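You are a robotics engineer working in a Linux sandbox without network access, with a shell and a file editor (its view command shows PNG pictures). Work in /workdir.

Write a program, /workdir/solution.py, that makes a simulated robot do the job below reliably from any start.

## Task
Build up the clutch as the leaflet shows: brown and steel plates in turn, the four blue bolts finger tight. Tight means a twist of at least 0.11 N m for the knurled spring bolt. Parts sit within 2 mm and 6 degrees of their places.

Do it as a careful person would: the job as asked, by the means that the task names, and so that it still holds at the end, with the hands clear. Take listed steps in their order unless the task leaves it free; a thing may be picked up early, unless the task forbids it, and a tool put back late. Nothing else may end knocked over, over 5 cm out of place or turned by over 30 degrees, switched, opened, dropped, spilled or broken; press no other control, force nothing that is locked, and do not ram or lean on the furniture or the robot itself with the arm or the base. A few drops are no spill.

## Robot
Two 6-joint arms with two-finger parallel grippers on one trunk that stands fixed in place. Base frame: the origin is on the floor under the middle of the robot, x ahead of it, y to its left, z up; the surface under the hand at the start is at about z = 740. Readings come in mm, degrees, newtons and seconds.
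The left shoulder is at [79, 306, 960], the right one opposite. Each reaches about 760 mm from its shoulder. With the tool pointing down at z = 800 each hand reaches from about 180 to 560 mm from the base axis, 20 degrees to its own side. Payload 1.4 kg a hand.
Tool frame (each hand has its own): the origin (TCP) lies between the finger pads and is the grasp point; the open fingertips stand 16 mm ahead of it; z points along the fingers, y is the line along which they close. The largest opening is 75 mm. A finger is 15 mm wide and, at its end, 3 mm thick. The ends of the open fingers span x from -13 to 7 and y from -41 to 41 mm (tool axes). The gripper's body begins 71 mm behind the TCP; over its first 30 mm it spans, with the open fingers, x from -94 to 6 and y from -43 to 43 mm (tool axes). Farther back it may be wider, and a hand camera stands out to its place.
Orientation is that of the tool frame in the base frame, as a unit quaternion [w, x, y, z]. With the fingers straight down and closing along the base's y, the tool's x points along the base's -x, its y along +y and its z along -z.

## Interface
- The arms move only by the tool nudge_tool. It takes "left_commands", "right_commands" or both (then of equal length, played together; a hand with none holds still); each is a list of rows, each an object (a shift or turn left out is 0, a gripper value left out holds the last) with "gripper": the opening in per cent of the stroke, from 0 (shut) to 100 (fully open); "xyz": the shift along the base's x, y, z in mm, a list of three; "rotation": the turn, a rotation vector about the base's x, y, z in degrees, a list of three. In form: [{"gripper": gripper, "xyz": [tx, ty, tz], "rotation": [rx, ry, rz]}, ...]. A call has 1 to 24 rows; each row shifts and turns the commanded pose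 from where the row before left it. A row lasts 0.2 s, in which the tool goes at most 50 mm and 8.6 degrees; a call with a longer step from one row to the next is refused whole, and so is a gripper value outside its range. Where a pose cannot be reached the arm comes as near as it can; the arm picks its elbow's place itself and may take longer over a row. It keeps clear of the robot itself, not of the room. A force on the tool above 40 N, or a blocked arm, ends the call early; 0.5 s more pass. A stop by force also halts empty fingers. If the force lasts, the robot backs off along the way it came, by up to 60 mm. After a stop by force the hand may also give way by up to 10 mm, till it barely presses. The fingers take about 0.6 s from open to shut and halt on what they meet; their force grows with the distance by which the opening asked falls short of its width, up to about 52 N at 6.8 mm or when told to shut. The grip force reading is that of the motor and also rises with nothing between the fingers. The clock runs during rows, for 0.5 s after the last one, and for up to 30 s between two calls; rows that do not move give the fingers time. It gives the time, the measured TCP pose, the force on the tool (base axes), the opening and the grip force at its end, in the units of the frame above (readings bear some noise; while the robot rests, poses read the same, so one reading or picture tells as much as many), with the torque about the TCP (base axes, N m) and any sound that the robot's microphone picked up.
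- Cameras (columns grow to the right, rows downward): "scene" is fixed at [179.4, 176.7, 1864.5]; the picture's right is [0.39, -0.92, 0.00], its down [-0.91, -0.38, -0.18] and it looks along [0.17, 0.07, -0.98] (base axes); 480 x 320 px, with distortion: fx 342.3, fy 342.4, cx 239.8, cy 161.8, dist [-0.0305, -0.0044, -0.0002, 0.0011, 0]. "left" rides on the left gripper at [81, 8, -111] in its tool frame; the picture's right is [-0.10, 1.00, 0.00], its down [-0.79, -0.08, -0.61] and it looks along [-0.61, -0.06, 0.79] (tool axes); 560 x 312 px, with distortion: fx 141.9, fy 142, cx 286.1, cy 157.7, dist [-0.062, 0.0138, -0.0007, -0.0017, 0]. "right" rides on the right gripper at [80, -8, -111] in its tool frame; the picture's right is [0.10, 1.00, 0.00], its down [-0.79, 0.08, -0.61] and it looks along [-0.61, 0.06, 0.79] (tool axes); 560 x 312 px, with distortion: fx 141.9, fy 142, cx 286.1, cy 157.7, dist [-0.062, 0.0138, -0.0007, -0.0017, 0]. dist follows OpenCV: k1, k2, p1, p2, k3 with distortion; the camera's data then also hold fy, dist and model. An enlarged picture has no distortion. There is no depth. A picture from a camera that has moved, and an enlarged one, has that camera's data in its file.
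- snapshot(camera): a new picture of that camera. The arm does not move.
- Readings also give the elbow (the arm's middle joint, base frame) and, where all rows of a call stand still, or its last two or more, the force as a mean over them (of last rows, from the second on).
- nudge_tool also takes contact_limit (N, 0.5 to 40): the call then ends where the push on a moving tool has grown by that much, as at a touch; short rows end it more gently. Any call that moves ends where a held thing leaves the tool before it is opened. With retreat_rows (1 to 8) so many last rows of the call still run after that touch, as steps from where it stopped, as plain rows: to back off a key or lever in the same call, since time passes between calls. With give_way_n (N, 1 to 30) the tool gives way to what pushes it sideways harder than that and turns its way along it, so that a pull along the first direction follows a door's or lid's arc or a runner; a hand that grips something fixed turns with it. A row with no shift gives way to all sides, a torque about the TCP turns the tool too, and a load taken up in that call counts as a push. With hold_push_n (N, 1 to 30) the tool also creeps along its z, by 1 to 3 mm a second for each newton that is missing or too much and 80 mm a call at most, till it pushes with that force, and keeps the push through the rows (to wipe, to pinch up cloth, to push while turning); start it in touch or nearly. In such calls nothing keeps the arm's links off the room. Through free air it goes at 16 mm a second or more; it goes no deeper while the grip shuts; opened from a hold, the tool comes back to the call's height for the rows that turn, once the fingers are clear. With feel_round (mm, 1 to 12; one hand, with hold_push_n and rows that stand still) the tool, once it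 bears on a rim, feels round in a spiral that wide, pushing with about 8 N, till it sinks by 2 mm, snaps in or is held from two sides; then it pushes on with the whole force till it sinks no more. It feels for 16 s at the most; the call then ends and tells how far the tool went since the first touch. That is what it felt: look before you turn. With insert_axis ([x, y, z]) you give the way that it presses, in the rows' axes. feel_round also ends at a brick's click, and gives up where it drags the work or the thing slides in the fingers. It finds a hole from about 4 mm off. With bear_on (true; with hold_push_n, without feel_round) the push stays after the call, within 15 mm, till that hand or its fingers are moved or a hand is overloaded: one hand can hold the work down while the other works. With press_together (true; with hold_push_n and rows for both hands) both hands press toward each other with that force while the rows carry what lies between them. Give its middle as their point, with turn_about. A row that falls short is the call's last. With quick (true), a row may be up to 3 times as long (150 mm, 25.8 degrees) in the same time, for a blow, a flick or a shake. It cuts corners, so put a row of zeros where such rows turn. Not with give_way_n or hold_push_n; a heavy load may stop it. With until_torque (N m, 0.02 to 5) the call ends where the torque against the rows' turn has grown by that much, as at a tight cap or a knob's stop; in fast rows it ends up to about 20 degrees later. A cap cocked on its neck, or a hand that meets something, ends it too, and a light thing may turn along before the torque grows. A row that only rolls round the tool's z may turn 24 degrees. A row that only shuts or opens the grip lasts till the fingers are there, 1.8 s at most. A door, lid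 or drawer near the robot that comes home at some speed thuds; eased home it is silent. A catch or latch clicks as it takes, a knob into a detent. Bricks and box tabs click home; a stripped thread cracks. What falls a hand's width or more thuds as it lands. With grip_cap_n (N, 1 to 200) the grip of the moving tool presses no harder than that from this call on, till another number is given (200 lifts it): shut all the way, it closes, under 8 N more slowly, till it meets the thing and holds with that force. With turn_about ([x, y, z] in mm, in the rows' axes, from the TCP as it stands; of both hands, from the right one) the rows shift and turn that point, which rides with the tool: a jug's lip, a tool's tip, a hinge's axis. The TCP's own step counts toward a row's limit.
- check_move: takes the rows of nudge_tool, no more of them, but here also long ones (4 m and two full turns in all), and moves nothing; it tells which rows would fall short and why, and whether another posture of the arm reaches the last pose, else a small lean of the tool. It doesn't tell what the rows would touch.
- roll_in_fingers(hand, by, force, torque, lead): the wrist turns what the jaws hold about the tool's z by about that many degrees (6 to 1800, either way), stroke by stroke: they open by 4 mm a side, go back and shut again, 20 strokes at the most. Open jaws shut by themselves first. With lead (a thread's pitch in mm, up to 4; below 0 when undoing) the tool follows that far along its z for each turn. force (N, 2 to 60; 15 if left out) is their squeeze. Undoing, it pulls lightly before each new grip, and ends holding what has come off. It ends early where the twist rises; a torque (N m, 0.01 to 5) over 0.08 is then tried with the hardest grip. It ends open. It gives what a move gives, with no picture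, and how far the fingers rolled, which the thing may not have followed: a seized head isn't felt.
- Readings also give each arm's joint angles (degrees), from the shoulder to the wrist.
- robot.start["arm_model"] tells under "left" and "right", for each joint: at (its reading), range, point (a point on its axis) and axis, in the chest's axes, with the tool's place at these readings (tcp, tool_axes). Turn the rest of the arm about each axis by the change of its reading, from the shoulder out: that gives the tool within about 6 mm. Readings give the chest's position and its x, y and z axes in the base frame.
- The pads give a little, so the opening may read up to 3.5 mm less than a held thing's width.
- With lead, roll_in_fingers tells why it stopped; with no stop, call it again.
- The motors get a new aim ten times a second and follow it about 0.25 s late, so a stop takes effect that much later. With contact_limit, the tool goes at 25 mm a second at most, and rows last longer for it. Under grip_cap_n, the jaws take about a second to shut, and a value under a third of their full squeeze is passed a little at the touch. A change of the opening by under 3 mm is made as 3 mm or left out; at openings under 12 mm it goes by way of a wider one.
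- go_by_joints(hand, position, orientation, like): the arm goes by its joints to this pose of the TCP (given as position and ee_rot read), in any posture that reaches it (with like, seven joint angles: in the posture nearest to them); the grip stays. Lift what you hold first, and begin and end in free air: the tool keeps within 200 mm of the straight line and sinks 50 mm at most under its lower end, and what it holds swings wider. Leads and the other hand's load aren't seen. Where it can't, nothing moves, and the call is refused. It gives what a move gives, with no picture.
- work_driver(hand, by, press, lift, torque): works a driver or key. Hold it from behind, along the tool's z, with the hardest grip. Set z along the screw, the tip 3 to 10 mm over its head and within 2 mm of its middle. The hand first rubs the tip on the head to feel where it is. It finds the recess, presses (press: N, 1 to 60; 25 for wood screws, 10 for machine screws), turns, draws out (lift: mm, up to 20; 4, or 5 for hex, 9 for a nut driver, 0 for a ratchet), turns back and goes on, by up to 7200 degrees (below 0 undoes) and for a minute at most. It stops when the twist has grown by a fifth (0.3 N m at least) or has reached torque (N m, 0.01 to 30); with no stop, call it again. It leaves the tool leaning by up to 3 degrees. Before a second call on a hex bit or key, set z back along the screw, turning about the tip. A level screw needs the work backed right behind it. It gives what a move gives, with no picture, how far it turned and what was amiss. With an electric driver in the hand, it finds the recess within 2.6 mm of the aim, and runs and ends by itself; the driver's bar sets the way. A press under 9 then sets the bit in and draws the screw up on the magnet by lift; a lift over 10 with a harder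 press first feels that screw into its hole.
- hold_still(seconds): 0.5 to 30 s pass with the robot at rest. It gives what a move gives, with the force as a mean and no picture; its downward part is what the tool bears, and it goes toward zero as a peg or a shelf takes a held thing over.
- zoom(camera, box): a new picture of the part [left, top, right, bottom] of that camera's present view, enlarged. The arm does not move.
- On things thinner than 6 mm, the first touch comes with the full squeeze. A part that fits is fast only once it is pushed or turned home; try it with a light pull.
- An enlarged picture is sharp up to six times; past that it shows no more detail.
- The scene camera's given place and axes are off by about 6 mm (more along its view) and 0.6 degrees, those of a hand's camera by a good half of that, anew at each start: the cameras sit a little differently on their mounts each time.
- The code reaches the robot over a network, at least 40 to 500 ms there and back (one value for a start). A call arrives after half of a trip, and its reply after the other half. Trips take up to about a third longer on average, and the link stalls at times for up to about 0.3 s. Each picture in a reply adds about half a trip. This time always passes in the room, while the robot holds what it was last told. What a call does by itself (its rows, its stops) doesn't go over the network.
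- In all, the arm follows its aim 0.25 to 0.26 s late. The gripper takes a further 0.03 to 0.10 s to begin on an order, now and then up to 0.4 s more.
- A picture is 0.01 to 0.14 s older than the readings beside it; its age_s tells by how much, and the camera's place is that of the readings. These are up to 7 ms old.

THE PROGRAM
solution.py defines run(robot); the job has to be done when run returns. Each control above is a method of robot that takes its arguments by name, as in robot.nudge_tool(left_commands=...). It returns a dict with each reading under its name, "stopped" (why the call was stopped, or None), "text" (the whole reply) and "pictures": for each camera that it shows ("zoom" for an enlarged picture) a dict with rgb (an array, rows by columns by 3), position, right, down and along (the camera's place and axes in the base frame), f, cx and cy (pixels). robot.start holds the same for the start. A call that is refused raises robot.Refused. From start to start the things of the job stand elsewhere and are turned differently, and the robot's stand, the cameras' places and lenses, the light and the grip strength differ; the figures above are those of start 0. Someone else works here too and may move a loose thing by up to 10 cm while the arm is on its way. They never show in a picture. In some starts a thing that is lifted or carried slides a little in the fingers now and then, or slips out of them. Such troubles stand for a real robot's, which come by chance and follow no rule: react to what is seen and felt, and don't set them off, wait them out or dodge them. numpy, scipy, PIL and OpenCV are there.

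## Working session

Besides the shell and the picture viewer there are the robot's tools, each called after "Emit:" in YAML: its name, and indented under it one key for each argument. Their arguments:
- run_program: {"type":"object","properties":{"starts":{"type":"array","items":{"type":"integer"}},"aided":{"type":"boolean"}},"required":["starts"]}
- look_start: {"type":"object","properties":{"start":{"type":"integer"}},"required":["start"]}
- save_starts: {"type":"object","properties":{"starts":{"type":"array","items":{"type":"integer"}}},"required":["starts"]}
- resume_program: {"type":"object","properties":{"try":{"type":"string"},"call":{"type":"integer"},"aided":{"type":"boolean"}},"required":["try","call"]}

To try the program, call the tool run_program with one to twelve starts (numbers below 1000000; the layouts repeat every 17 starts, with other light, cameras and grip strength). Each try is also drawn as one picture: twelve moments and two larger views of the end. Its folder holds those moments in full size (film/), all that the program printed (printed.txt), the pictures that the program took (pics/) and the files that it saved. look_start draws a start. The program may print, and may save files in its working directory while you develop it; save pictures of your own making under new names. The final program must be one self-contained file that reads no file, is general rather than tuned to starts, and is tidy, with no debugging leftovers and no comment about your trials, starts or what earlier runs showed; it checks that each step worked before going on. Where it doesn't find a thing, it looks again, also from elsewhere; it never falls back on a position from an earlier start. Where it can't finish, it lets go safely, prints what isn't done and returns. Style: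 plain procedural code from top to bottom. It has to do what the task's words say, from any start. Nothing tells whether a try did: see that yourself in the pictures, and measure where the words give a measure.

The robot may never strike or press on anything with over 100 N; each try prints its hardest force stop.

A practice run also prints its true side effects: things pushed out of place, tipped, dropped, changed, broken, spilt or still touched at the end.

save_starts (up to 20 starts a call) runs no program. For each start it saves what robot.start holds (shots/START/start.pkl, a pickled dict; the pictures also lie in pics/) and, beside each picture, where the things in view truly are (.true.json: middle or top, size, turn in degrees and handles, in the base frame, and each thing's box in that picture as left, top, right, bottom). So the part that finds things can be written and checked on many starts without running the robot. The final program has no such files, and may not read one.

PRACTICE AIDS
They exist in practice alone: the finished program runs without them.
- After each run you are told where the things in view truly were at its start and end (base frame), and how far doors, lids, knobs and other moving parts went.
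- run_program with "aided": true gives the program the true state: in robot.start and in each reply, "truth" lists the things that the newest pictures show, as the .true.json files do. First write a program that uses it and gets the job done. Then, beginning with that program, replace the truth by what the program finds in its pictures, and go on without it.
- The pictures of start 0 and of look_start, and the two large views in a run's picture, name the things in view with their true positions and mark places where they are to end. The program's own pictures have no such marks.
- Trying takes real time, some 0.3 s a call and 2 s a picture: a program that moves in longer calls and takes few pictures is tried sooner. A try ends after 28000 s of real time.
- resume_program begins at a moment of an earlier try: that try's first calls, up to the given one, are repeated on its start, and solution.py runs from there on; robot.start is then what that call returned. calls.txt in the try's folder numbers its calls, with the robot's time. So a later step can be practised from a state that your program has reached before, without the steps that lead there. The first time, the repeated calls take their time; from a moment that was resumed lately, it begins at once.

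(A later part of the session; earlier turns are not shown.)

View /tmp/a.png

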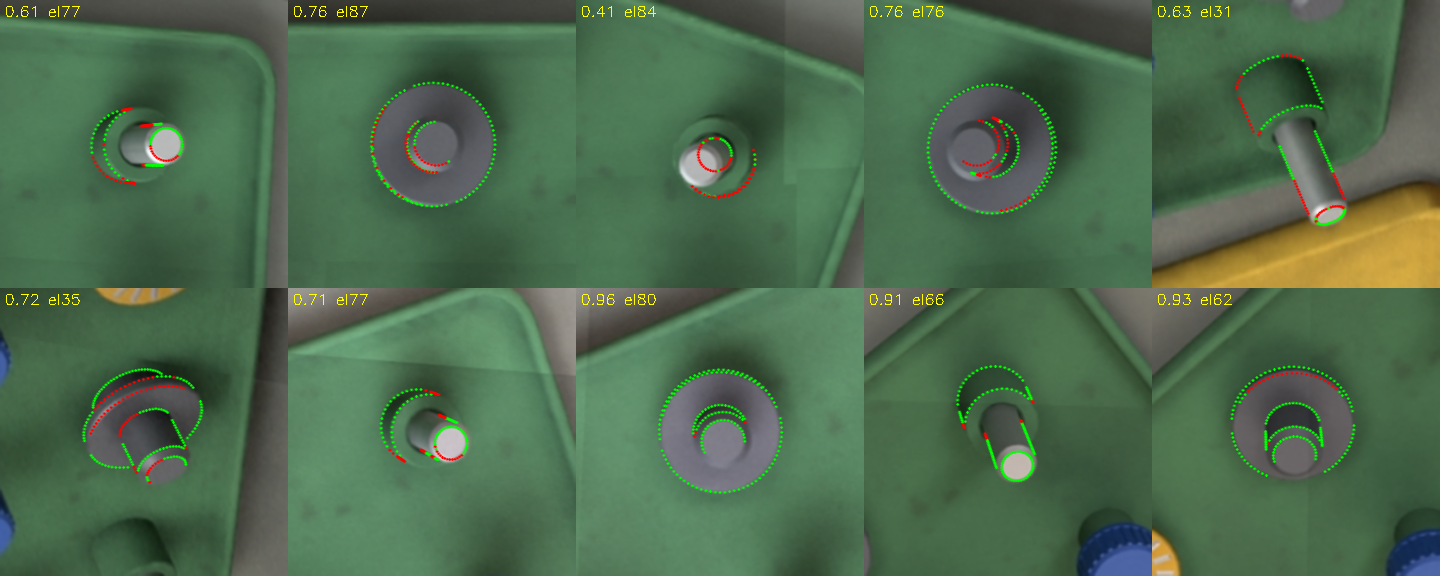

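```bash
cd /workdir; ls; ls src; wc -l src/*; cat build.sh; cat tools/lg.sh; ls runs | tail -30
```

```text
build.sh
explore_lib.py
old
pics
runs
shots
solution.py
src
start0
tools
a_geom.py
b_edges.py
c_arm.py
d_shapes.py
e_motion.py
f_look.py
g_find.py
ga_fallen.py
h_handle.py
ha_seat.py
i_bolts.py
j_main.py
z_dev.py
    64 src/a_geom.py
   248 src/b_edges.py
    47 src/c_arm.py
   261 src/d_shapes.py
   169 src/e_motion.py
    90 src/f_look.py
   222 src/g_find.py
   105 src/ga_fallen.py
   521 src/h_handle.py
    91 src/ha_seat.py
   145 src/i_bolts.py
    98 src/j_main.py
    64 src/z_dev.py
  2125 total
#!/bin/bash
# usage: build.sh extra files...  (concatenates $(ls src/[a-y]*_*.py | LC_ALL=C sort), dev hooks and the given files into solution.py)
cd /workdir; cat $(ls src/[a-y]*_*.py | LC_ALL=C sort) src/z_dev.py "$@" > solution.py; python3 -c "import ast;ast.parse(open('solution.py').read())"
#!/bin/bash
# compact log: lg.sh folder [from] [to]
sed -e 's/, /,/g' -e 's/^\[ *\([0-9]*\) c\([0-9]*\)\]/\2/' -e 's/  */ /g' $1/log.txt | sed -n "${2:-1},${3:-\$}p" | cut -c1-${4:-170}
030_start25
030_start26
030_start27
030_start31
030_start33
030_start5
031_start0
031_start16
031_start2
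031_start7
032_start0
032_start10
032_start13
032_start2
032_start3
032_start5
032_start7
032_start9
033_start0
033_start1
033_start10
033_start13
033_start14
033_start2
033_start3
033_start5
033_start6
033_start7
033_start8
033_start9
```

```bash
cd /workdir; cat src/a_geom* src/c_arm* src/d_shapes*
```

```text
import numpy as np
import cv2
from scipy.spatial.transform import Rotation


# ---------------------------------------------------------------- geometry

def rot(axis, degrees):
    """Rotation matrix about the x, y or z axis (0, 1, 2)."""
    c, s = np.cos(np.radians(degrees)), np.sin(np.radians(degrees))
    i, j = (axis + 1) % 3, (axis + 2) % 3
    R = np.eye(3)
    R[i, i], R[i, j], R[j, i], R[j, j] = c, -s, s, c
    return R


def frame(position=(0, 0, 0), R=None):
    T = np.eye(4)
    T[:3, 3] = position
    if R is not None:
        T[:3, :3] = R
    return T


def inv(T):
    return frame(-T[:3, :3].T @ T[:3, 3], T[:3, :3].T)


def apply(T, points):
    return np.asarray(points, float) @ T[:3, :3].T + T[:3, 3]


def exp6(v):
    """Frame of a shift (mm) and a rotation vector (degrees)."""
    return frame(v[:3], cv2.Rodrigues(np.radians(np.asarray(v[3:], float)))[0])


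def log6(T):
    return np.r_[T[:3, 3], Rotation.from_matrix(T[:3, :3]).as_rotvec(degrees=True)]


def flat(x, y, z, yaw=0.0):
    return frame((x, y, z), rot(2, yaw))


def yaw_of(T):
    return np.degrees(np.arctan2(T[1, 0] - T[0, 1], T[0, 0] + T[1, 1]))


def tilt_of(T):
    return float(np.degrees(np.arccos(np.clip(T[2, 2], -1, 1))))


def apart(A, B):
    """The level distance between two poses."""
    return float(np.linalg.norm((A - B)[:2, 3]))


def wrap(angle, period=360.0):
    return (angle + period / 2) % period - period / 2


def polar(radius, degrees, z=0.0):
    return np.array([radius * np.cos(np.radians(degrees)), radius * np.sin(np.radians(degrees)), z])


# ---------------------------------------------------------------- the arm's kinematics

SIDE = {"left": 1.0, "right": -1.0}
BUILDER, HELPER = "left", "right"
OTHER = {BUILDER: HELPER, HELPER: BUILDER}
TCP = np.array([44.1, 0.0, 166.5])
FOREARM = np.hypot(245.0, 60.0)


def shoulder(hand):
    return np.array([60.0, 300.0 * SIDE[hand], 960.4])


def distance_from(hand, T):
    return np.linalg.norm(T[:2, 3] - shoulder(hand)[:2])


def forward(hand, q):
    s = SIDE[hand]
    R = rot(2, -s * q[0])
    p = shoulder(hand) + R @ [20.0, 0, 0]
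    for angle, link in zip(q[1:4], ([0, 0, 264.0], [-60.0, 0, 245.0], [0, 0, 74.2])):
        R = R @ rot(1, angle)
        p = p + R @ link
    R = R @ rot(0, -s * (q[4] - 90)) @ rot(2, -s * q[5])
    return frame(p + R @ TCP, R)


def inverse(hand, T):
    """Joint angles for a tool pose, or None beyond the arm's length."""
    s = SIDE[hand]
    wrist = T[:3, 3] - T[:3, :3] @ TCP - shoulder(hand)
    heading = np.degrees(np.arctan2(wrist[1], wrist[0]))
    R = rot(2, -heading) @ T[:3, :3]
    pitch = np.degrees(np.arctan2(R[0, 2], R[2, 2])) % 360
    swing = np.degrees(np.arcsin(np.clip(-R[1, 2], -1, 1)))
    roll = np.degrees(np.arctan2(R[1, 0], R[1, 1]))
    x, _, z = rot(2, -heading) @ wrist - rot(1, pitch) @ [0, 0, 74.2] - [20.0, 0, 0]
    cosine = (x * x + z * z - 264.0 ** 2 - FOREARM ** 2) / (2 * 264.0 * FOREARM)
    if abs(cosine) > 1:
        return None
    bend = np.arccos(cosine)
    upper = np.degrees(np.arctan2(x, z) - np.arctan2(FOREARM * np.sin(bend), 264.0 + FOREARM * np.cos(bend)))
    elbow = np.degrees(bend + np.arctan2(60.0, 245.0))
    return np.array([-s * heading, upper, elbow, pitch - upper - elbow, 90 - s * swing, -s * roll])


# ---------------------------------------------------------------- the parts' shapes (mm)
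# A part's frame has z along its axis and its origin at its lowest point; a bolt's is under its head.

TABLE = 740.0
POSTS = [polar(27.0, a)[:2] for a in (45, 135, 225, 315)]
POST_TOP, HUB_TOP, RIM_TOP, NUT_TOP = 66.0, 50.1, 54.0, 36.0

RIM_HALF = np.vstack([line([65.6, 1, RIM_TOP], [64.11, 14.1, RIM_TOP], LIGHT), line([63.85, 15.09, RIM_TOP], [61.9, 14.65, RIM_TOP], LIGHT, 0.65),
                      line([61.87, 13.6, RIM_TOP], [63.24, 1, RIM_TOP], LIGHT)])
BASKET_RIM = repeated(np.vstack([RIM_HALF, RIM_HALF * [1, -1, 1, -1, 1, -1, 1, 1, 1]]), 8, 22.5)
BASKET_HUB = np.vstack([arc(40.0, HUB_TOP, -LIGHT), repeated(arc(43.65, HUB_TOP, LIGHT, start=11, end=19), 12)])
BASKET_SOLIDS = [((0, 0), 63, 65.5, 10, RIM_TOP), ((0, 0), 40, 43.5, 20, HUB_TOP), ((0, 0), 0, 11.5, 20, NUT_TOP)]
BASKET_SOLIDS += [(centre, 0, 5, 20, POST_TOP - 0.6) for centre in POSTS]
BROWN_PLATE = np.vstack([
    repeated(np.vstack([arc(59.3, 3, BROWN, start=2, end=13, step=4), arc(47.56, 3, -BROWN, start=2, end=13, step=4),
                        line([48, 0.86, 3], [57, 0.86, 3], BROWN, 4.5), line([57, -0.86, 3], [48, -0.86, 3], BROWN, 4.5)]), 24),
    repeated(np.vstack([line([65, -5, 3], [65, 5, 3], PALE), line([60, -6, 3], [64.3, -6, 3], PALE, 0.8),
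                        line([64.3, 6, 3], [60, 6, 3], PALE, 0.8)]), 8)])
STEEL_PLATE = np.vstack([
    arc(59, 2, LIGHT, step=2),
    repeated(np.vstack([arc(45.87, 2, -LIGHT, start=6, end=24), line([43.27, 2.4, 2], [43.27, -2.4, 2], LIGHT),
                        line([43.4, -3.13, 2], [45.2, -3.13, 2], LIGHT, 0.6), line([45.2, 3.13, 2], [43.4, 3.13, 2], LIGHT, 0.6)]), 12)])


def moved(edges, T):
    return np.c_[apply(T, edges[:, :3]), edges[:, 3:6] @ T[:3, :3].T, edges[:, 6:]]


def placed(shape, T, eye):
    """Edge samples of a shape that stands at T."""
    return moved(shape(apply(inv(T), eye)), T)


def post_top(eye, centre):
    return np.vstack([far_arc(3.02, 65.52, -LIGHT, eye, centre, step=0.8), near_arc(3.17, POST_TOP, -LIGHT, eye, centre, 40, 0.8),
                      far_arc(4.8, POST_TOP, LIGHT, eye, centre, 40, 0.8), near_arc(5.03, 65.6, LIGHT, eye, centre, 90)])


def basket_shape(eye, solids=BASKET_SOLIDS, covered=False):
    """What shows of the basket with these solids in it, and of the pressure plate that covers it."""
    edges = [BASKET_RIM, BASKET_HUB] + [post_top(eye, centre) for centre in POSTS]
    edges = np.vstack(edges + ([placed(red_shape, flat(0, 0, 35), eye)] if covered else []))
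    return edges[~behind_solids(edges[:, :3], eye, solids)]


def brown_shape(eye):
    return BROWN_PLATE


def rough_brown_shape(eye):
    return np.vstack([arc(59.6, 3, BROWN, step=3), arc(47.3, 3, -BROWN, step=3)])


def steel_shape(eye):
    return STEEL_PLATE


def red_shape(eye):
    edges = np.vstack([far_arc(58, 20, RED, eye, half=95, step=2), near_arc(58, 20, LIGHT, eye, half=70, step=2),
                       repeated(arc(9.38, 20, -LIGHT, (27, 0)), 4, 45)])
    edges = edges[~behind_tube(edges[:, :3], eye, 13, 20, 35)]
    return np.vstack([edges, arc(6.66, 33.8, -LIGHT, step=1), near_arc(11.9, 33.8, LIGHT, eye),
                      far_arc(11.9, 33.8, ANY, eye), flanks(11.9, 21, 33, ANY, eye)])


def rod_shape(eye):
    return np.vstack([arc(3.12, 36, LIGHT, step=0.5), flanks(4.0, 1.5, 34, ANY, eye, step=0.7), near_arc(4.0, 0.9, ANY, eye, step=0.4)])


def standing_rod_shape(eye):
    return np.vstack([arc(3.12, 36, LIGHT, step=0.5), flanks(4.0, 16, 34, NOT_GREEN, eye, step=0.7), near_arc(7.71, 13.6, LIGHT, eye),
                      flanks(7.84, 1, 11, -LIGHT, eye), near_arc(7.84, 0.25, -LIGHT, eye, half=80)])


def pusher_shape(eye, against=ANY):
    flange = np.vstack([far_arc(12.77, 8.91, against, eye), near_arc(12.77, 6.34, against, eye, half=85), near_arc(12.57, 8.91, LIGHT, eye, half=60)])
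    foot = np.vstack([near_arc(8.39, 0.17, against, eye, half=85, step=0.7), flanks(8.39, 0.8, 5, against, eye, step=0.7)])
    return np.vstack([flange[~behind_tube(flange[:, :3], eye, 6.8, 9, 21.5)], foot[~behind_tube(foot[:, :3], eye, 13.6, 6.4, 9.2)],
                      near_arc(4.31, 20.97, LIGHT, eye, half=110, step=0.7), near_arc(5.72, 19.4, LIGHT, eye, step=0.7),
                      flanks(5.72, 10, 18.5, -LIGHT, eye, step=0.7), near_arc(5.72, 8.94, -LIGHT, eye, half=80, step=0.7)])


def standing_pusher_shape(eye):
    return pusher_shape(eye, NOT_GREEN)


def ring_shape(eye, top, on_tray):
    """A small flat ring.  From low down only its face stands out, without the chamfers."""
    if eye[2] < 0.55 * np.hypot(*eye[:2]):
        face = [arc(12.62, top, WARM, step=1), near_arc(6.7, top, -WARM, eye, half=90)]
        return np.vstack(face + [flanks(13, 0.3, top - 0.3, NOT_GREEN, eye, step=0.12)] * on_tray)
    if on_tray:
        return np.vstack([far_arc(12.97, top - 0.2, NOT_GREEN, eye), near_arc(12.97, 0.3, NOT_GREEN, eye, half=85),
                          near_arc(6.35, top - 0.2, -NOT_GREEN, eye, half=85)])
    return np.vstack([far_arc(12.77, top + 0.1, WARM, eye), near_arc(12.77, top - 0.2, WARM, eye, half=85), near_arc(6.45, top, -WARM, eye, half=85)])


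def bearing_shape(eye):
    return ring_shape(eye, 2.0, False)


def lying_bearing_shape(eye):
    """From low down its bright chamfer makes the face look too wide, so the wall and the foot count most."""
    if eye[2] >= 0.55 * np.hypot(*eye[:2]):
        return bearing_shape(eye)
    return np.vstack([near_arc(12.7, 1.9, WARM, eye, half=60, step=1.5), far_arc(12.9, 2.0, WARM, eye, half=88),
                      near_arc(12.9, 0.1, BRASS, eye, half=88), near_arc(6.6, 2.0, -WARM, eye, half=60, step=1.5),
                      flanks(13, 0.3, 1.8, BRASS, eye, step=0.06)])


def washer_shape(eye):
    return ring_shape(eye, 1.5, False)


def lying_washer_shape(eye):
    return ring_shape(eye, 1.5, True)


def spring_shape(eye):
    """Both edges of the lit side of the wire, where no nearer coil covers them."""
    turns = np.arange(0.5, 252) / 36
    angle = 2 * np.pi * turns
    wire = np.c_[7.21 * np.cos(angle), 7.21 * np.sin(angle), np.interp(turns, [0, 1, 6, 7], [1.73, 4.27, 27.32, 29.6])]
    tangent = np.c_[-np.sin(angle), np.cos(angle), np.full(len(angle), 0.09)]
    distance = np.linalg.norm(wire - eye, axis=1)
    sight = (wire - eye) / distance[:, None]
    across = np.cross(sight, tangent)
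    size = np.linalg.norm(across, axis=1)
    nearer_coil = (np.abs(angle[:, None] - angle) > 1.2) & (distance < distance[:, None])
    edges = []
    for side in (1, -1):
        outward = side * across / size[:, None]
        beside = wire + outward - eye
        beside /= np.linalg.norm(beside, axis=1)[:, None]
        gap = np.sqrt(np.maximum(0, 1 - (beside @ sight.T) ** 2)) * distance
        clear = ~((gap < 1.4) & nearer_coil).any(1) & (size > 0.5)
        edge = wire + (0.63 + 0.46 * outward[:, 2:] - 0.25 * outward[:, 2:] ** 2) * outward
        edges.append(np.c_[edge, side * tangent, np.tile(LIGHT, (len(wire), 1))][clear])
    return np.vstack(edges)


def bolt_shape(eye):
    return np.vstack([near_arc(8.89, 10.8, LIGHT, eye, half=80), far_arc(9.19, 10.8, BLUE, eye, half=60),
                      near_arc(9.83, -0.1, BLUE, eye, half=80), flanks(9.83, 1.5, 9.5, BLUE, eye, step=0.7)])


def turned_shape(eye, solids, colours):
    """The outline of a part made of coaxial cylinders, seen from any side.  Edges in front of the part itself take any contrast."""
    edges = []
    for (_, _, radius, low, high), colour in zip(solids, colours):
        near = np.degrees(np.arccos(radius / max(radius, np.hypot(*eye[:2]))))
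        edges.append(flanks(radius, low + 0.8, high - 0.8, colour, eye))
        for z, outward in ((low, -1), (high, 1)):
            side = np.sign(eye[2] - z)
            rim, half = (far_arc, 180 - near) if side == outward else (near_arc, near)
            edges.append(rim(radius - 0.3, z - 0.2 * outward, side * colour, eye, half=half, step=radius / 12))
    edges = np.vstack(edges)
    cores = [(centre, 0, radius - 1.3, low + 0.4, high - 0.4) for centre, _, radius, low, high in solids]
    edges[behind_solids(edges[:, :3], 2 * edges[:, :3] - eye, cores), 6:] = ANY
    return edges[~behind_solids(edges[:, :3], eye, cores)]


def tray_outline(half_length, half_width, low, high, colour, eye):
    """A tray with rounded corners: its foot on the sides that face the eye, its rim on the others."""
    sides = []
    for k, (a, b) in enumerate([(half_length, half_width), (half_width, half_length)] * 2):
        side = np.vstack([line([a, 12.8 - b, 0], [a, b - 12.8, 0], colour, 2.0), arc(12.8, 0, colour, (a - 12.8, b - 12.8), 0, 90, 2.0)])
        sides.append(moved(side, flat(0, 0, 0, 90 * k)))
    edges = np.vstack(sides)
    edges[:, 2] = np.where(((eye - edges[:, :3])[:, :2] * np.c_[edges[:, 4], -edges[:, 3]]).sum(1) > 0, low, high)
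    return edges


def green_tray_shape(eye):
    return tray_outline(69.8, 109.6, 2.07, 11.13, GREEN, eye)


def near_tray_shape(eye):
    """Faint colour weights keep the shading inside the tray from counting as its outline."""
    return tray_outline(69.8, 109.6, 2.07, 11.13, 0.35 * GREEN, eye)


FINGER_END = 16.0
FINGER_DEPTHS = [-71.0, -28.0, -12.0, 0.0, 16.0]
FINGER_THICKNESS = [26.0, 13.8, 7.3, 5.4, 2.4]
FINGER_BACK = [-70.0, -38.0, -26.0, -16.0, -5.5]
FINGER_FRONT = 6.5


def finger_shape(opening):
    """Outline of the open fingers as their own camera sees it, in the tool frame."""
    y = opening / 2
    one = np.vstack([line((6.3, y + 0.8, 16), (6.3, y + 1.6, 16), LIGHT, 0.12), line((6.92, y + 2.56, 14.5), (6.46, y + 5.4, 0), LIGHT, 0.9),
                     line((6.85, y + 7.34, -12), (7.06, y + 13.84, -28), LIGHT, 1.0), line((-27.3, y, -14), (-18.5, y, 0), LIGHT, 1.4)])
    return np.vstack([one, one * [1, -1, 1, -1, 1, -1, 1, 1, 1]])


def in_fingers(points, opening, margin=0.0):
    """Which points of the tool frame lie inside a finger."""
    x, beyond, z = points[..., 0], np.abs(points[..., 1]) - opening / 2, points[..., 2]
    return ((z < FINGER_END + margin) & (beyond > -margin) & (beyond < np.interp(z, FINGER_DEPTHS, FINGER_THICKNESS) + margin)
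            & (x < FINGER_FRONT + margin) & (x > np.interp(z, FINGER_DEPTHS, FINGER_BACK) - margin))


# ---------------------------------------------------------------- the parts and how they are held
# shape, bare, rough: its edges where it is laid out, anywhere else, and for a first search; rest: its height over the table
# as it is laid out; sure: how much of its outline has to show; width: between the fingers; gap: more opening on the way in;
# offset: of the grip from the axis; tip and touch: heights of the fingertips and of the pads' contact; headings: (first,
# step) of the hand against the part; period: of its turn in the basket; loose: how far it may shift as it is gripped;
# mouth: its height in the basket where it first meets its guide; need: how far below that it is surely guided; extra: how
# much farther it is lowered; stands: the parts on whose places it can be set down; tilts: how it may lie after a fall.

def kind_of(name, shape, solids, rest, **more):
    solids = [((0, 0), *solid) for solid in solids]
    return {"name": name, "shape": shape, "rough": shape, "solids": solids, "rest": rest, "sure": 0.7, "period": 0, "yaws": (0,),
            "radius": max(solid[2] for solid in solids), "low": min(solid[3] for solid in solids), "top": max(solid[4] for solid in solids),
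            "fallen": False, **more}


def part_of(name, shape, solids, rest, width, tip, touch, mouth, need, **more):
    return {"bare": shape, "width": width, "tip": tip, "touch": touch, "mouth": mouth, "need": need, "gap": 14.0, "offset": 0.0,
            "headings": (0, 5), "loose": 1.0, "pitch": 3.0, "extra": 0.0, "tolerance": 0.9, "stands": [], "tilts": (0, 90),
            "press": 0.0, "squeeze": 200, **kind_of(name, shape, solids, rest, **more)}


PLATE = {"tolerance": 1.3, "stands": ["steel plate", "brown plate"], "tilts": (0, 13, 25, 35, 44)}
RING = {"gap": 11.0, "loose": 0.7, "stands": ["needle bearing"], "tilts": (0, 28, 45)}
KINDS = {kind["name"]: kind for kind in [
    kind_of("basket", basket_shape, [(0, 80, 0, 13), (0, 66, 13, 66)], 0.0, period=90, yaws=range(0, 90, 6)),
    kind_of("green tray", green_tray_shape, [(0, 126, 0, 12)], 0.0, period=180, yaws=range(-18, 19, 6), sure=0.6),
    part_of("brown plate", brown_shape, [(47.5, 60, 0, 3)], 11.0, 17.5, -1.5, 1.5, 54.0, -1.0, radius=65, offset=56.25,
            headings=(0, 45), period=45, yaws=range(0, 45, 5), rough=rough_brown_shape, **PLATE),
    part_of("steel plate", steel_shape, [(45, 59, 0, 2)], 11.0, 13.1, -1.8, 1.0, 52.0, -3.0, offset=52.4,
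            headings=(15, 30), period=30, yaws=range(0, 30, 5), **PLATE),
    part_of("push rod", standing_rod_shape, [(0, 4, 0, 36)], 4.0, 8.0, 20.0, 28.0, NUT_TOP, 4.0, loose=0.3, extra=3.0, bare=rod_shape),
    part_of("pusher", standing_pusher_shape, [(0, 8.4, 0, 6.3), (0, 12.8, 6.3, 8.9), (0, 5.7, 8.9, 21)], 4.0, 11.5, 11.5, 16.0, 42.0, 2.5,
            gap=24.0, loose=0.6, extra=2.0, bare=pusher_shape, sure=0.75, stands=["pusher"], tilts=(0, 55, 123, 180)),
    part_of("needle bearing", lying_bearing_shape, [(6.4, 12.8, 0, 2.2)], 11.0, 25.6, -2.8, 1.0, 57.5, 3.0,
            extra=3.0, sure=0.86, brass=True, bare=bearing_shape, rough=bearing_shape, **RING),
    part_of("washer", lying_washer_shape, [(6.4, 12.8, 0, 1.5)], 11.0, 25.6, -2.8, 0.7, 57.5, 3.0,
            extra=2.0, sure=0.88, brass=False, bare=washer_shape, rough=washer_shape, **RING),
    part_of("pressure plate", red_shape, [(0, 58, 12, 20), (0, 38, 0, 12), (0, 12, 20, 33.8)], 4.0, 23.8, 23.0, 28.5, POST_TOP, 25.0,
            gap=16.0, period=90, yaws=range(0, 90, 10), extra=3.0, stands=PLATE["stands"], tilts=(0, 14, 27)),
    part_of("spring", spring_shape, [(0, 8.3, 0, 30.5)], 2.0, 16.5, 18.0, 25.0, POST_TOP, 13.0, yaws=range(0, 360, 60), loose=0.6,
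            sure=0.66, stands=["pusher"]),
    part_of("bolt", bolt_shape, [(0, 3, -13, 0), (0, 9.9, 0, 10.8)], 18.4, 19.7, 1.5, 6.0, 79.0, 3.2, loose=0.5, pitch=1.0,
            tilts=(0, 65, 90, 115, 180)),
]}
SMALL_PARTS = ["push rod", "pusher", "needle bearing", "washer", "spring", "bolt"]
REVERSIBLE = ["push rod", "spring"]
SOCKET_TOPS = {"push rod": 18.0, "needle bearing": 11.0, "washer": 11.0, "bolt": 18.4}

# The leaflet's steps: the part, its spot in the basket and its height there.  Springs and bolts go in crosswise.
MIDDLE = np.zeros(2)
CROSSWISE = [POSTS[k] for k in (0, 2, 1, 3)]
BOLT_LOOSE, BOLT_TIGHT = 72.6, 66.0
STEPS = [(("brown plate", "steel plate")[k % 2], MIDDLE, 29.8 + 4.6 * (k // 2) + 2.7 * (k % 2)) for k in range(7)]
STEPS += [("push rod", MIDDLE, 6.0), ("pusher", MIDDLE, 37.0), ("needle bearing", MIDDLE, 45.7), ("washer", MIDDLE, 47.9)]
STEPS += [("pressure plate", MIDDLE, 35.0)] + [("spring", post, 37.0) for post in CROSSWISE] + [("bolt", post, BOLT_TIGHT) for post in CROSSWISE]
```

```bash
cd /workdir; cat src/e_motion* src/f_look*
```

```text
# ---------------------------------------------------------------- moving the arms
# Poses are in the frame of the readings.  That frame is off by millimetres and degrees, so each goal
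# comes from a fresh picture and each move is made relative to where the hand reads now.

SIDE_STEP = np.array([0.9, 0.0, -0.8, 0.8, 1.5, 2.0])
REVERSAL = np.array([0.0, -0.8, 0.0, 1.0, 0.0, 0.0])
JOINT_LOW = np.array([-140.0, -80.0, 36.0, -82.0, 10.0, -110.0])
JOINT_HIGH = np.array([165.0, 110.0, 168.0, 82.0, 170.0, 110.0])
STROKE = 75.0
STILL = {"xyz": [0, 0, 0]}
CARRY_HEIGHT = TABLE + 100.0


def camera_pose(picture):
    axes = np.array([picture["right"], picture["down"], picture["along"]], float).T
    return frame(picture["position"], Rotation.from_matrix(axes).as_matrix())


def take_reading(bot, reply):
    bot["reply"] = reply
    for hand in SIDE:
        w, x, y, z = reply[hand + "_ee_rot"]
        bot["pose"][hand] = frame(reply[hand + "_position"], Rotation.from_quat([x, y, z, w]).as_matrix())
        bot["opening"][hand] = reply[hand + "_opening"]


def connect(robot):
    """What the program knows.  Places are noted as the scene camera sees them; each hand sees them a little shifted.
    "loose" is the point where the part in work left the fingers, till it is seated, set down or gripped again."""
    pictures = robot.start["pictures"]
    bot = {"robot": robot, "lens": pictures, "pose": {"scene": camera_pose(pictures["scene"])}, "opening": {}, "held": dict.fromkeys(SIDE),
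           "places": {name: [] for name in KINDS}, "shift": dict.fromkeys(pictures, np.eye(4)), "solids": list(BASKET_SOLIDS),
           "last shift": {}, "mistaken": [], "vacated": [], "failed grips": [], "steps": list(STEPS), "loose": None}
    take_reading(bot, robot.start)
    bot["given mount"] = {camera: inv(pose) @ camera_pose(pictures[camera]) for camera, pose in bot["pose"].items()}
    bot["mount"] = dict(bot["given mount"])
    return bot


def tool_rotation(yaw, lean):
    """Fingers down and leaning toward `yaw`, closing level across it."""
    return rot(2, yaw) @ rot(1, -lean) @ np.diag([-1.0, 1.0, -1.0])


def heading_of(T):
    return np.degrees(np.arctan2(-T[0, 1], T[1, 1]))


def raised(T, height, up=(0, 0, 1)):
    return frame(height * np.asarray(up, float)) @ T


def joint_margin(hand, T):
    q = inverse(hand, T)
    return -90.0 if q is None else float(np.minimum(q - JOINT_LOW, JOINT_HIGH - q).min())


def difference(start, end):
    """Shift and rotation vector, in base axes, from one pose to another."""
    return end[:3, 3] - start[:3, 3], Rotation.from_matrix(end[:3, :3] @ start[:3, :3].T).as_rotvec(degrees=True)


def between(start, end, step=36.0):
    """Evenly spaced poses after the start, up to the end."""
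    shift, turn = difference(start, end)
    count = int(max(1, np.ceil(np.linalg.norm(shift) / step), np.ceil(np.linalg.norm(turn) / 8.0)))
    return [frame(start[:3, 3] + shift * k / count, exp6(np.r_[0, 0, 0, turn * k / count])[:3, :3] @ start[:3, :3])
            for k in range(1, count + 1)]


def row_from(start, end):
    shift, turn = difference(start, end)
    return {"xyz": [round(float(v), 3) for v in shift], "rotation": [round(float(v), 4) for v in turn]}


def play(bot, hand, rows, **options):
    """Plays rows; tells why they were stopped, if they were."""
    for first in range(0, len(rows), 24):
        take_reading(bot, bot["robot"].nudge_tool(**{hand + "_commands": rows[first:first + 24]}, **options))
        if bot["reply"]["stopped"]:
            return bot["reply"]["stopped"]
    return None


def lose_hold(bot, hand):
    held, bot["held"][hand] = bot["held"][hand], None
    bot["loose"] = apply(inv(bot["shift"][hand]) @ bot["pose"][hand], held["pose"][:3, 3])


def send(bot, hand, rows, **options):
    """Plays rows.  A stop, or a part that is gone from the fingers, ends the attempt."""
    stopped, held = play(bot, hand, rows, **options), bot["held"][hand]
    if held and (bot["opening"][hand] < held["part"]["width"] - 6 or "left the tool" in str(stopped)):
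        lose_hold(bot, hand)
        raise RuntimeError(f"the {held['part']['name']} slipped out of the fingers")
    if stopped:
        raise RuntimeError(f"the {hand} arm stopped: {stopped}")


def grip_row(opening):
    return {"gripper": float(np.clip(100 * opening / STROKE, 0, 100))}


def rows_through(start, legs):
    poses = [start]
    for pose, step in legs:
        poses += between(poses[-1], pose, step)
    return [row_from(*pair) for pair in zip(poses, poses[1:])]


def move(bot, hand, legs, opening=None, rest=1, origin=None):
    """Goes through legs of (pose, mm per row).  A hand that presses on something is short of its aim: `origin` then
    tells where it was last sent."""
    rows = rows_through(bot["pose"][hand] if origin is None else origin, legs) + [STILL] * rest
    if opening is not None:
        rows[0] = {**rows[0], **grip_row(opening)}
    send(bot, hand, rows)
    if np.linalg.norm((bot["pose"][hand] - legs[-1][0])[:3, 3]) > 30:
        raise RuntimeError(f"the {hand} arm fell short of its goal")


def joints_turned(hand, T, turns):
    q = inverse(hand, T)
    return T if q is None else forward(hand, q + turns)


def way_down(hand, goal, height, up=(0, 0, 1)):
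    """Legs that always bring each joint to the goal from the same side, so that its friction and play repeat."""
    top = raised(goal, height, up)
    return [(joints_turned(hand, top, SIDE_STEP), 36), (top, 5), (raised(goal, 4, up), 6), (goal, 2)]


def lift(bot, hand, height, up=(0, 0, 1), origin=None):
    """Straight up, with a lead for the joints that have to reverse against their friction."""
    here = bot["pose"][hand]
    lead = joints_turned(hand, here, REVERSAL)
    move(bot, hand, [(lead, 36), (raised(lead, 16, up), 4), (raised(here, height, up), 12)], origin=origin, rest=2)


def cruise(hand, start, end):
    """Legs along the straight line, kept away from the arm's own base.  A wide turn goes the way that the wrist allows."""
    nearest = min(290.0, *[distance_from(hand, T) for T in (start, end)])
    poses, joints = between(start, end, 40), [inverse(hand, T) for T in (start, end)]
    if np.linalg.norm(difference(start, end)[1]) > 120 and all(q is not None for q in joints):
        middle = frame((start + end)[:3, 3] / 2, forward(hand, np.mean(joints, axis=0))[:3, :3])
        poses = between(start, middle, 40) + between(middle, end, 40)
    legs = []
    for T in poses:
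        out = np.r_[T[:2, 3] - shoulder(hand)[:2], 0]
        legs.append((frame(out * max(0.0, nearest / np.linalg.norm(out) - 1)) @ T, 48))
    return legs


def travel(bot, hand, goal, opening=None):
    """Up to carrying height, across, and down to the goal."""
    here, held = bot["pose"][hand], bot["held"][hand]
    height = CARRY_HEIGHT + FINGER_END + (held["part"]["tip"] - held["part"]["low"] if held else 0)
    start, end = [raised(T, max(0.0, height - T[2, 3])) for T in (here, raised(goal, 12))]
    legs = [(start, 36)] + cruise(hand, start, end) if apart(goal, here) > 25 else []
    move(bot, hand, legs + way_down(hand, goal, 12), opening, rest=2)


def park(bot, hand):
    """Takes the hand out to its own side, clear of the work and of the other arm."""
    goal = frame(shoulder(hand) + polar(290, 80 * SIDE[hand], -30), tool_rotation(80 * SIDE[hand], 0))
    if np.linalg.norm((goal - bot["pose"][hand])[:3, 3]) > 40:
        travel(bot, hand, goal)


# ---------------------------------------------------------------- taking pictures

def outline(T, radius, low, high):
    """Points round an upright cylinder at T."""
    return apply(T, [polar(radius, a, z) for a in range(0, 360, 30) for z in (low, high)])


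def covering(bot, camera, with_held=True, with_basket=True, others=()):
    """A test that tells which points are behind the camera's own fingers, what they hold, the basket or other things."""
    tool, held = bot["pose"][camera], bot["held"].get(camera)
    eye = (tool @ bot["mount"][camera])[:3, 3]
    opening = max(bot["opening"].get(camera, 0), held["part"]["width"] if held else 0)
    things = [(T, KINDS[name]["solids"]) for name, T in others]
    if held and with_held:
        things.append((tool @ held["pose"], held["part"]["solids"]))
    if with_basket:
        things += [(bot["shift"][camera] @ place, bot["solids"]) for place in bot["places"]["basket"]]

    def hidden(points):
        covered = np.zeros(len(points), bool)
        if camera in SIDE:
            start = apply(inv(tool), eye)
            rays = apply(inv(tool), points) - start
            length = np.linalg.norm(rays, axis=1)[:, None, None]
            along = 65 + np.linspace(0, 1, 30)[None, :, None] * (np.minimum(length - 2, 175) - 65)
            covered = in_fingers(start + along * rays[:, None] / length, opening, 0.7 if with_held else 0.0).any(1)
        for T, solids in things:
            covered |= behind_solids(apply(inv(T), points), apply(inv(T), eye), solids)
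        return covered
    return hidden


def pixels_of(bot, camera, points):
    """Where the points lie in the camera's plain picture, and that picture's size."""
    lens = bot["lens"][camera]
    size = np.array(lens["rgb"].shape[1::-1], float)
    seen = apply(inv(bot["pose"][camera] @ bot["mount"][camera]), points)
    seen = np.c_[np.clip(seen[:, :2] / np.maximum(seen[:, 2:], 20), -0.65 * size / lens["f"], 0.65 * size / lens["f"]), np.ones(len(seen))]
    matrix = np.array([[lens["f"], 0, lens["cx"]], [0, lens["fy"], lens["cy"]], [0, 0, 1]], float)
    return cv2.projectPoints(seen, np.zeros(3), np.zeros(3), matrix, np.array(lens["dist"], float))[0].reshape(-1, 2), size


def enlarged(bot, camera, low, high):
    picture = bot["robot"].zoom(camera=camera, box=[int(round(v)) for v in np.r_[low, high]])["pictures"]["zoom"]
    bot["pose"][camera] = camera_pose(picture) @ inv(bot["given mount"][camera])
    return {"image": picture["rgb"], "f": float(picture["f"]), "centre": np.array([picture["cx"], picture["cy"]], float),
            "camera": bot["pose"][camera] @ bot["mount"][camera], "hidden": covering(bot, camera), "slopes": {}}


def look(bot, camera, points):
    """An enlarged picture that takes in these points."""
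    pixels, size = pixels_of(bot, camera, points)
    low, high = pixels.min(0) - 4, pixels.max(0) + 4
    half = size / 2 * np.clip(((high - low) / size).max(), 1 / 6, 0.8)
    middle = np.clip((low + high) / 2, half, size - half)
    view = enlarged(bot, camera, middle - half, middle + half)
    return {**view, "image": softened(view["image"])}


def panorama(bot, camera, points):
    """The sharpest picture of these points, put together from enlarged ones; None if they are out of sight."""
    pixels, size = pixels_of(bot, camera, points)
    fields = np.unique(np.floor(6 * pixels / size), axis=0)
    tiles = [enlarged(bot, camera, field * size / 6, (field + 1) * size / 6) for field in fields if 0 <= field.min() <= field.max() < 6]
    if not tiles:
        return None
    f = np.median([tile["f"] for tile in tiles])
    corners = np.array([(corner - tile["centre"]) * f / tile["f"] for tile in tiles for corner in (0, size)])
    centre, (width, height) = -corners.min(0), np.ptp(corners, axis=0).astype(int)
    image = np.full((height, width, 3), 90, np.uint8)
    for tile in tiles:
        scale = f / tile["f"]
        cv2.warpAffine(np.ascontiguousarray(tile["image"], np.uint8), np.c_[scale * np.eye(2), centre - scale * tile["centre"]],
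                       (width, height), image, cv2.INTER_LINEAR, cv2.BORDER_TRANSPARENT)
    return {**tiles[0], "image": image, "f": f, "centre": centre}


def calibrate_mount(bot, hand):
    """Finds where the camera truly sits on the hand, from the open fingers in its picture."""
    tool, given = bot["pose"][hand], bot["given mount"][hand]
    edges = finger_shape(bot["opening"][hand])
    view = look(bot, hand, apply(tool, edges[:, :3]))
    fits = [fit_edges(view, edges, T, (5, 5, 5, 0.15, 0.15, 0.15), (10, 8, 6, 4, 3, 2, 2), tool)
            for farther in (-0.03, 0.0, 0.03) for _, T in shifted_poses(view, edges, tool @ frame(-farther * given[:3, 3]), 50, 1)]
    T, share = max(fits, key=lambda fit: fit[1], default=(tool, 0.0))
    say('mount', hand, share, log6(inv(given) @ inv(T) @ view["camera"]))
    if share > 0.45:
        bot["mount"][hand] = inv(T) @ view["camera"]
```

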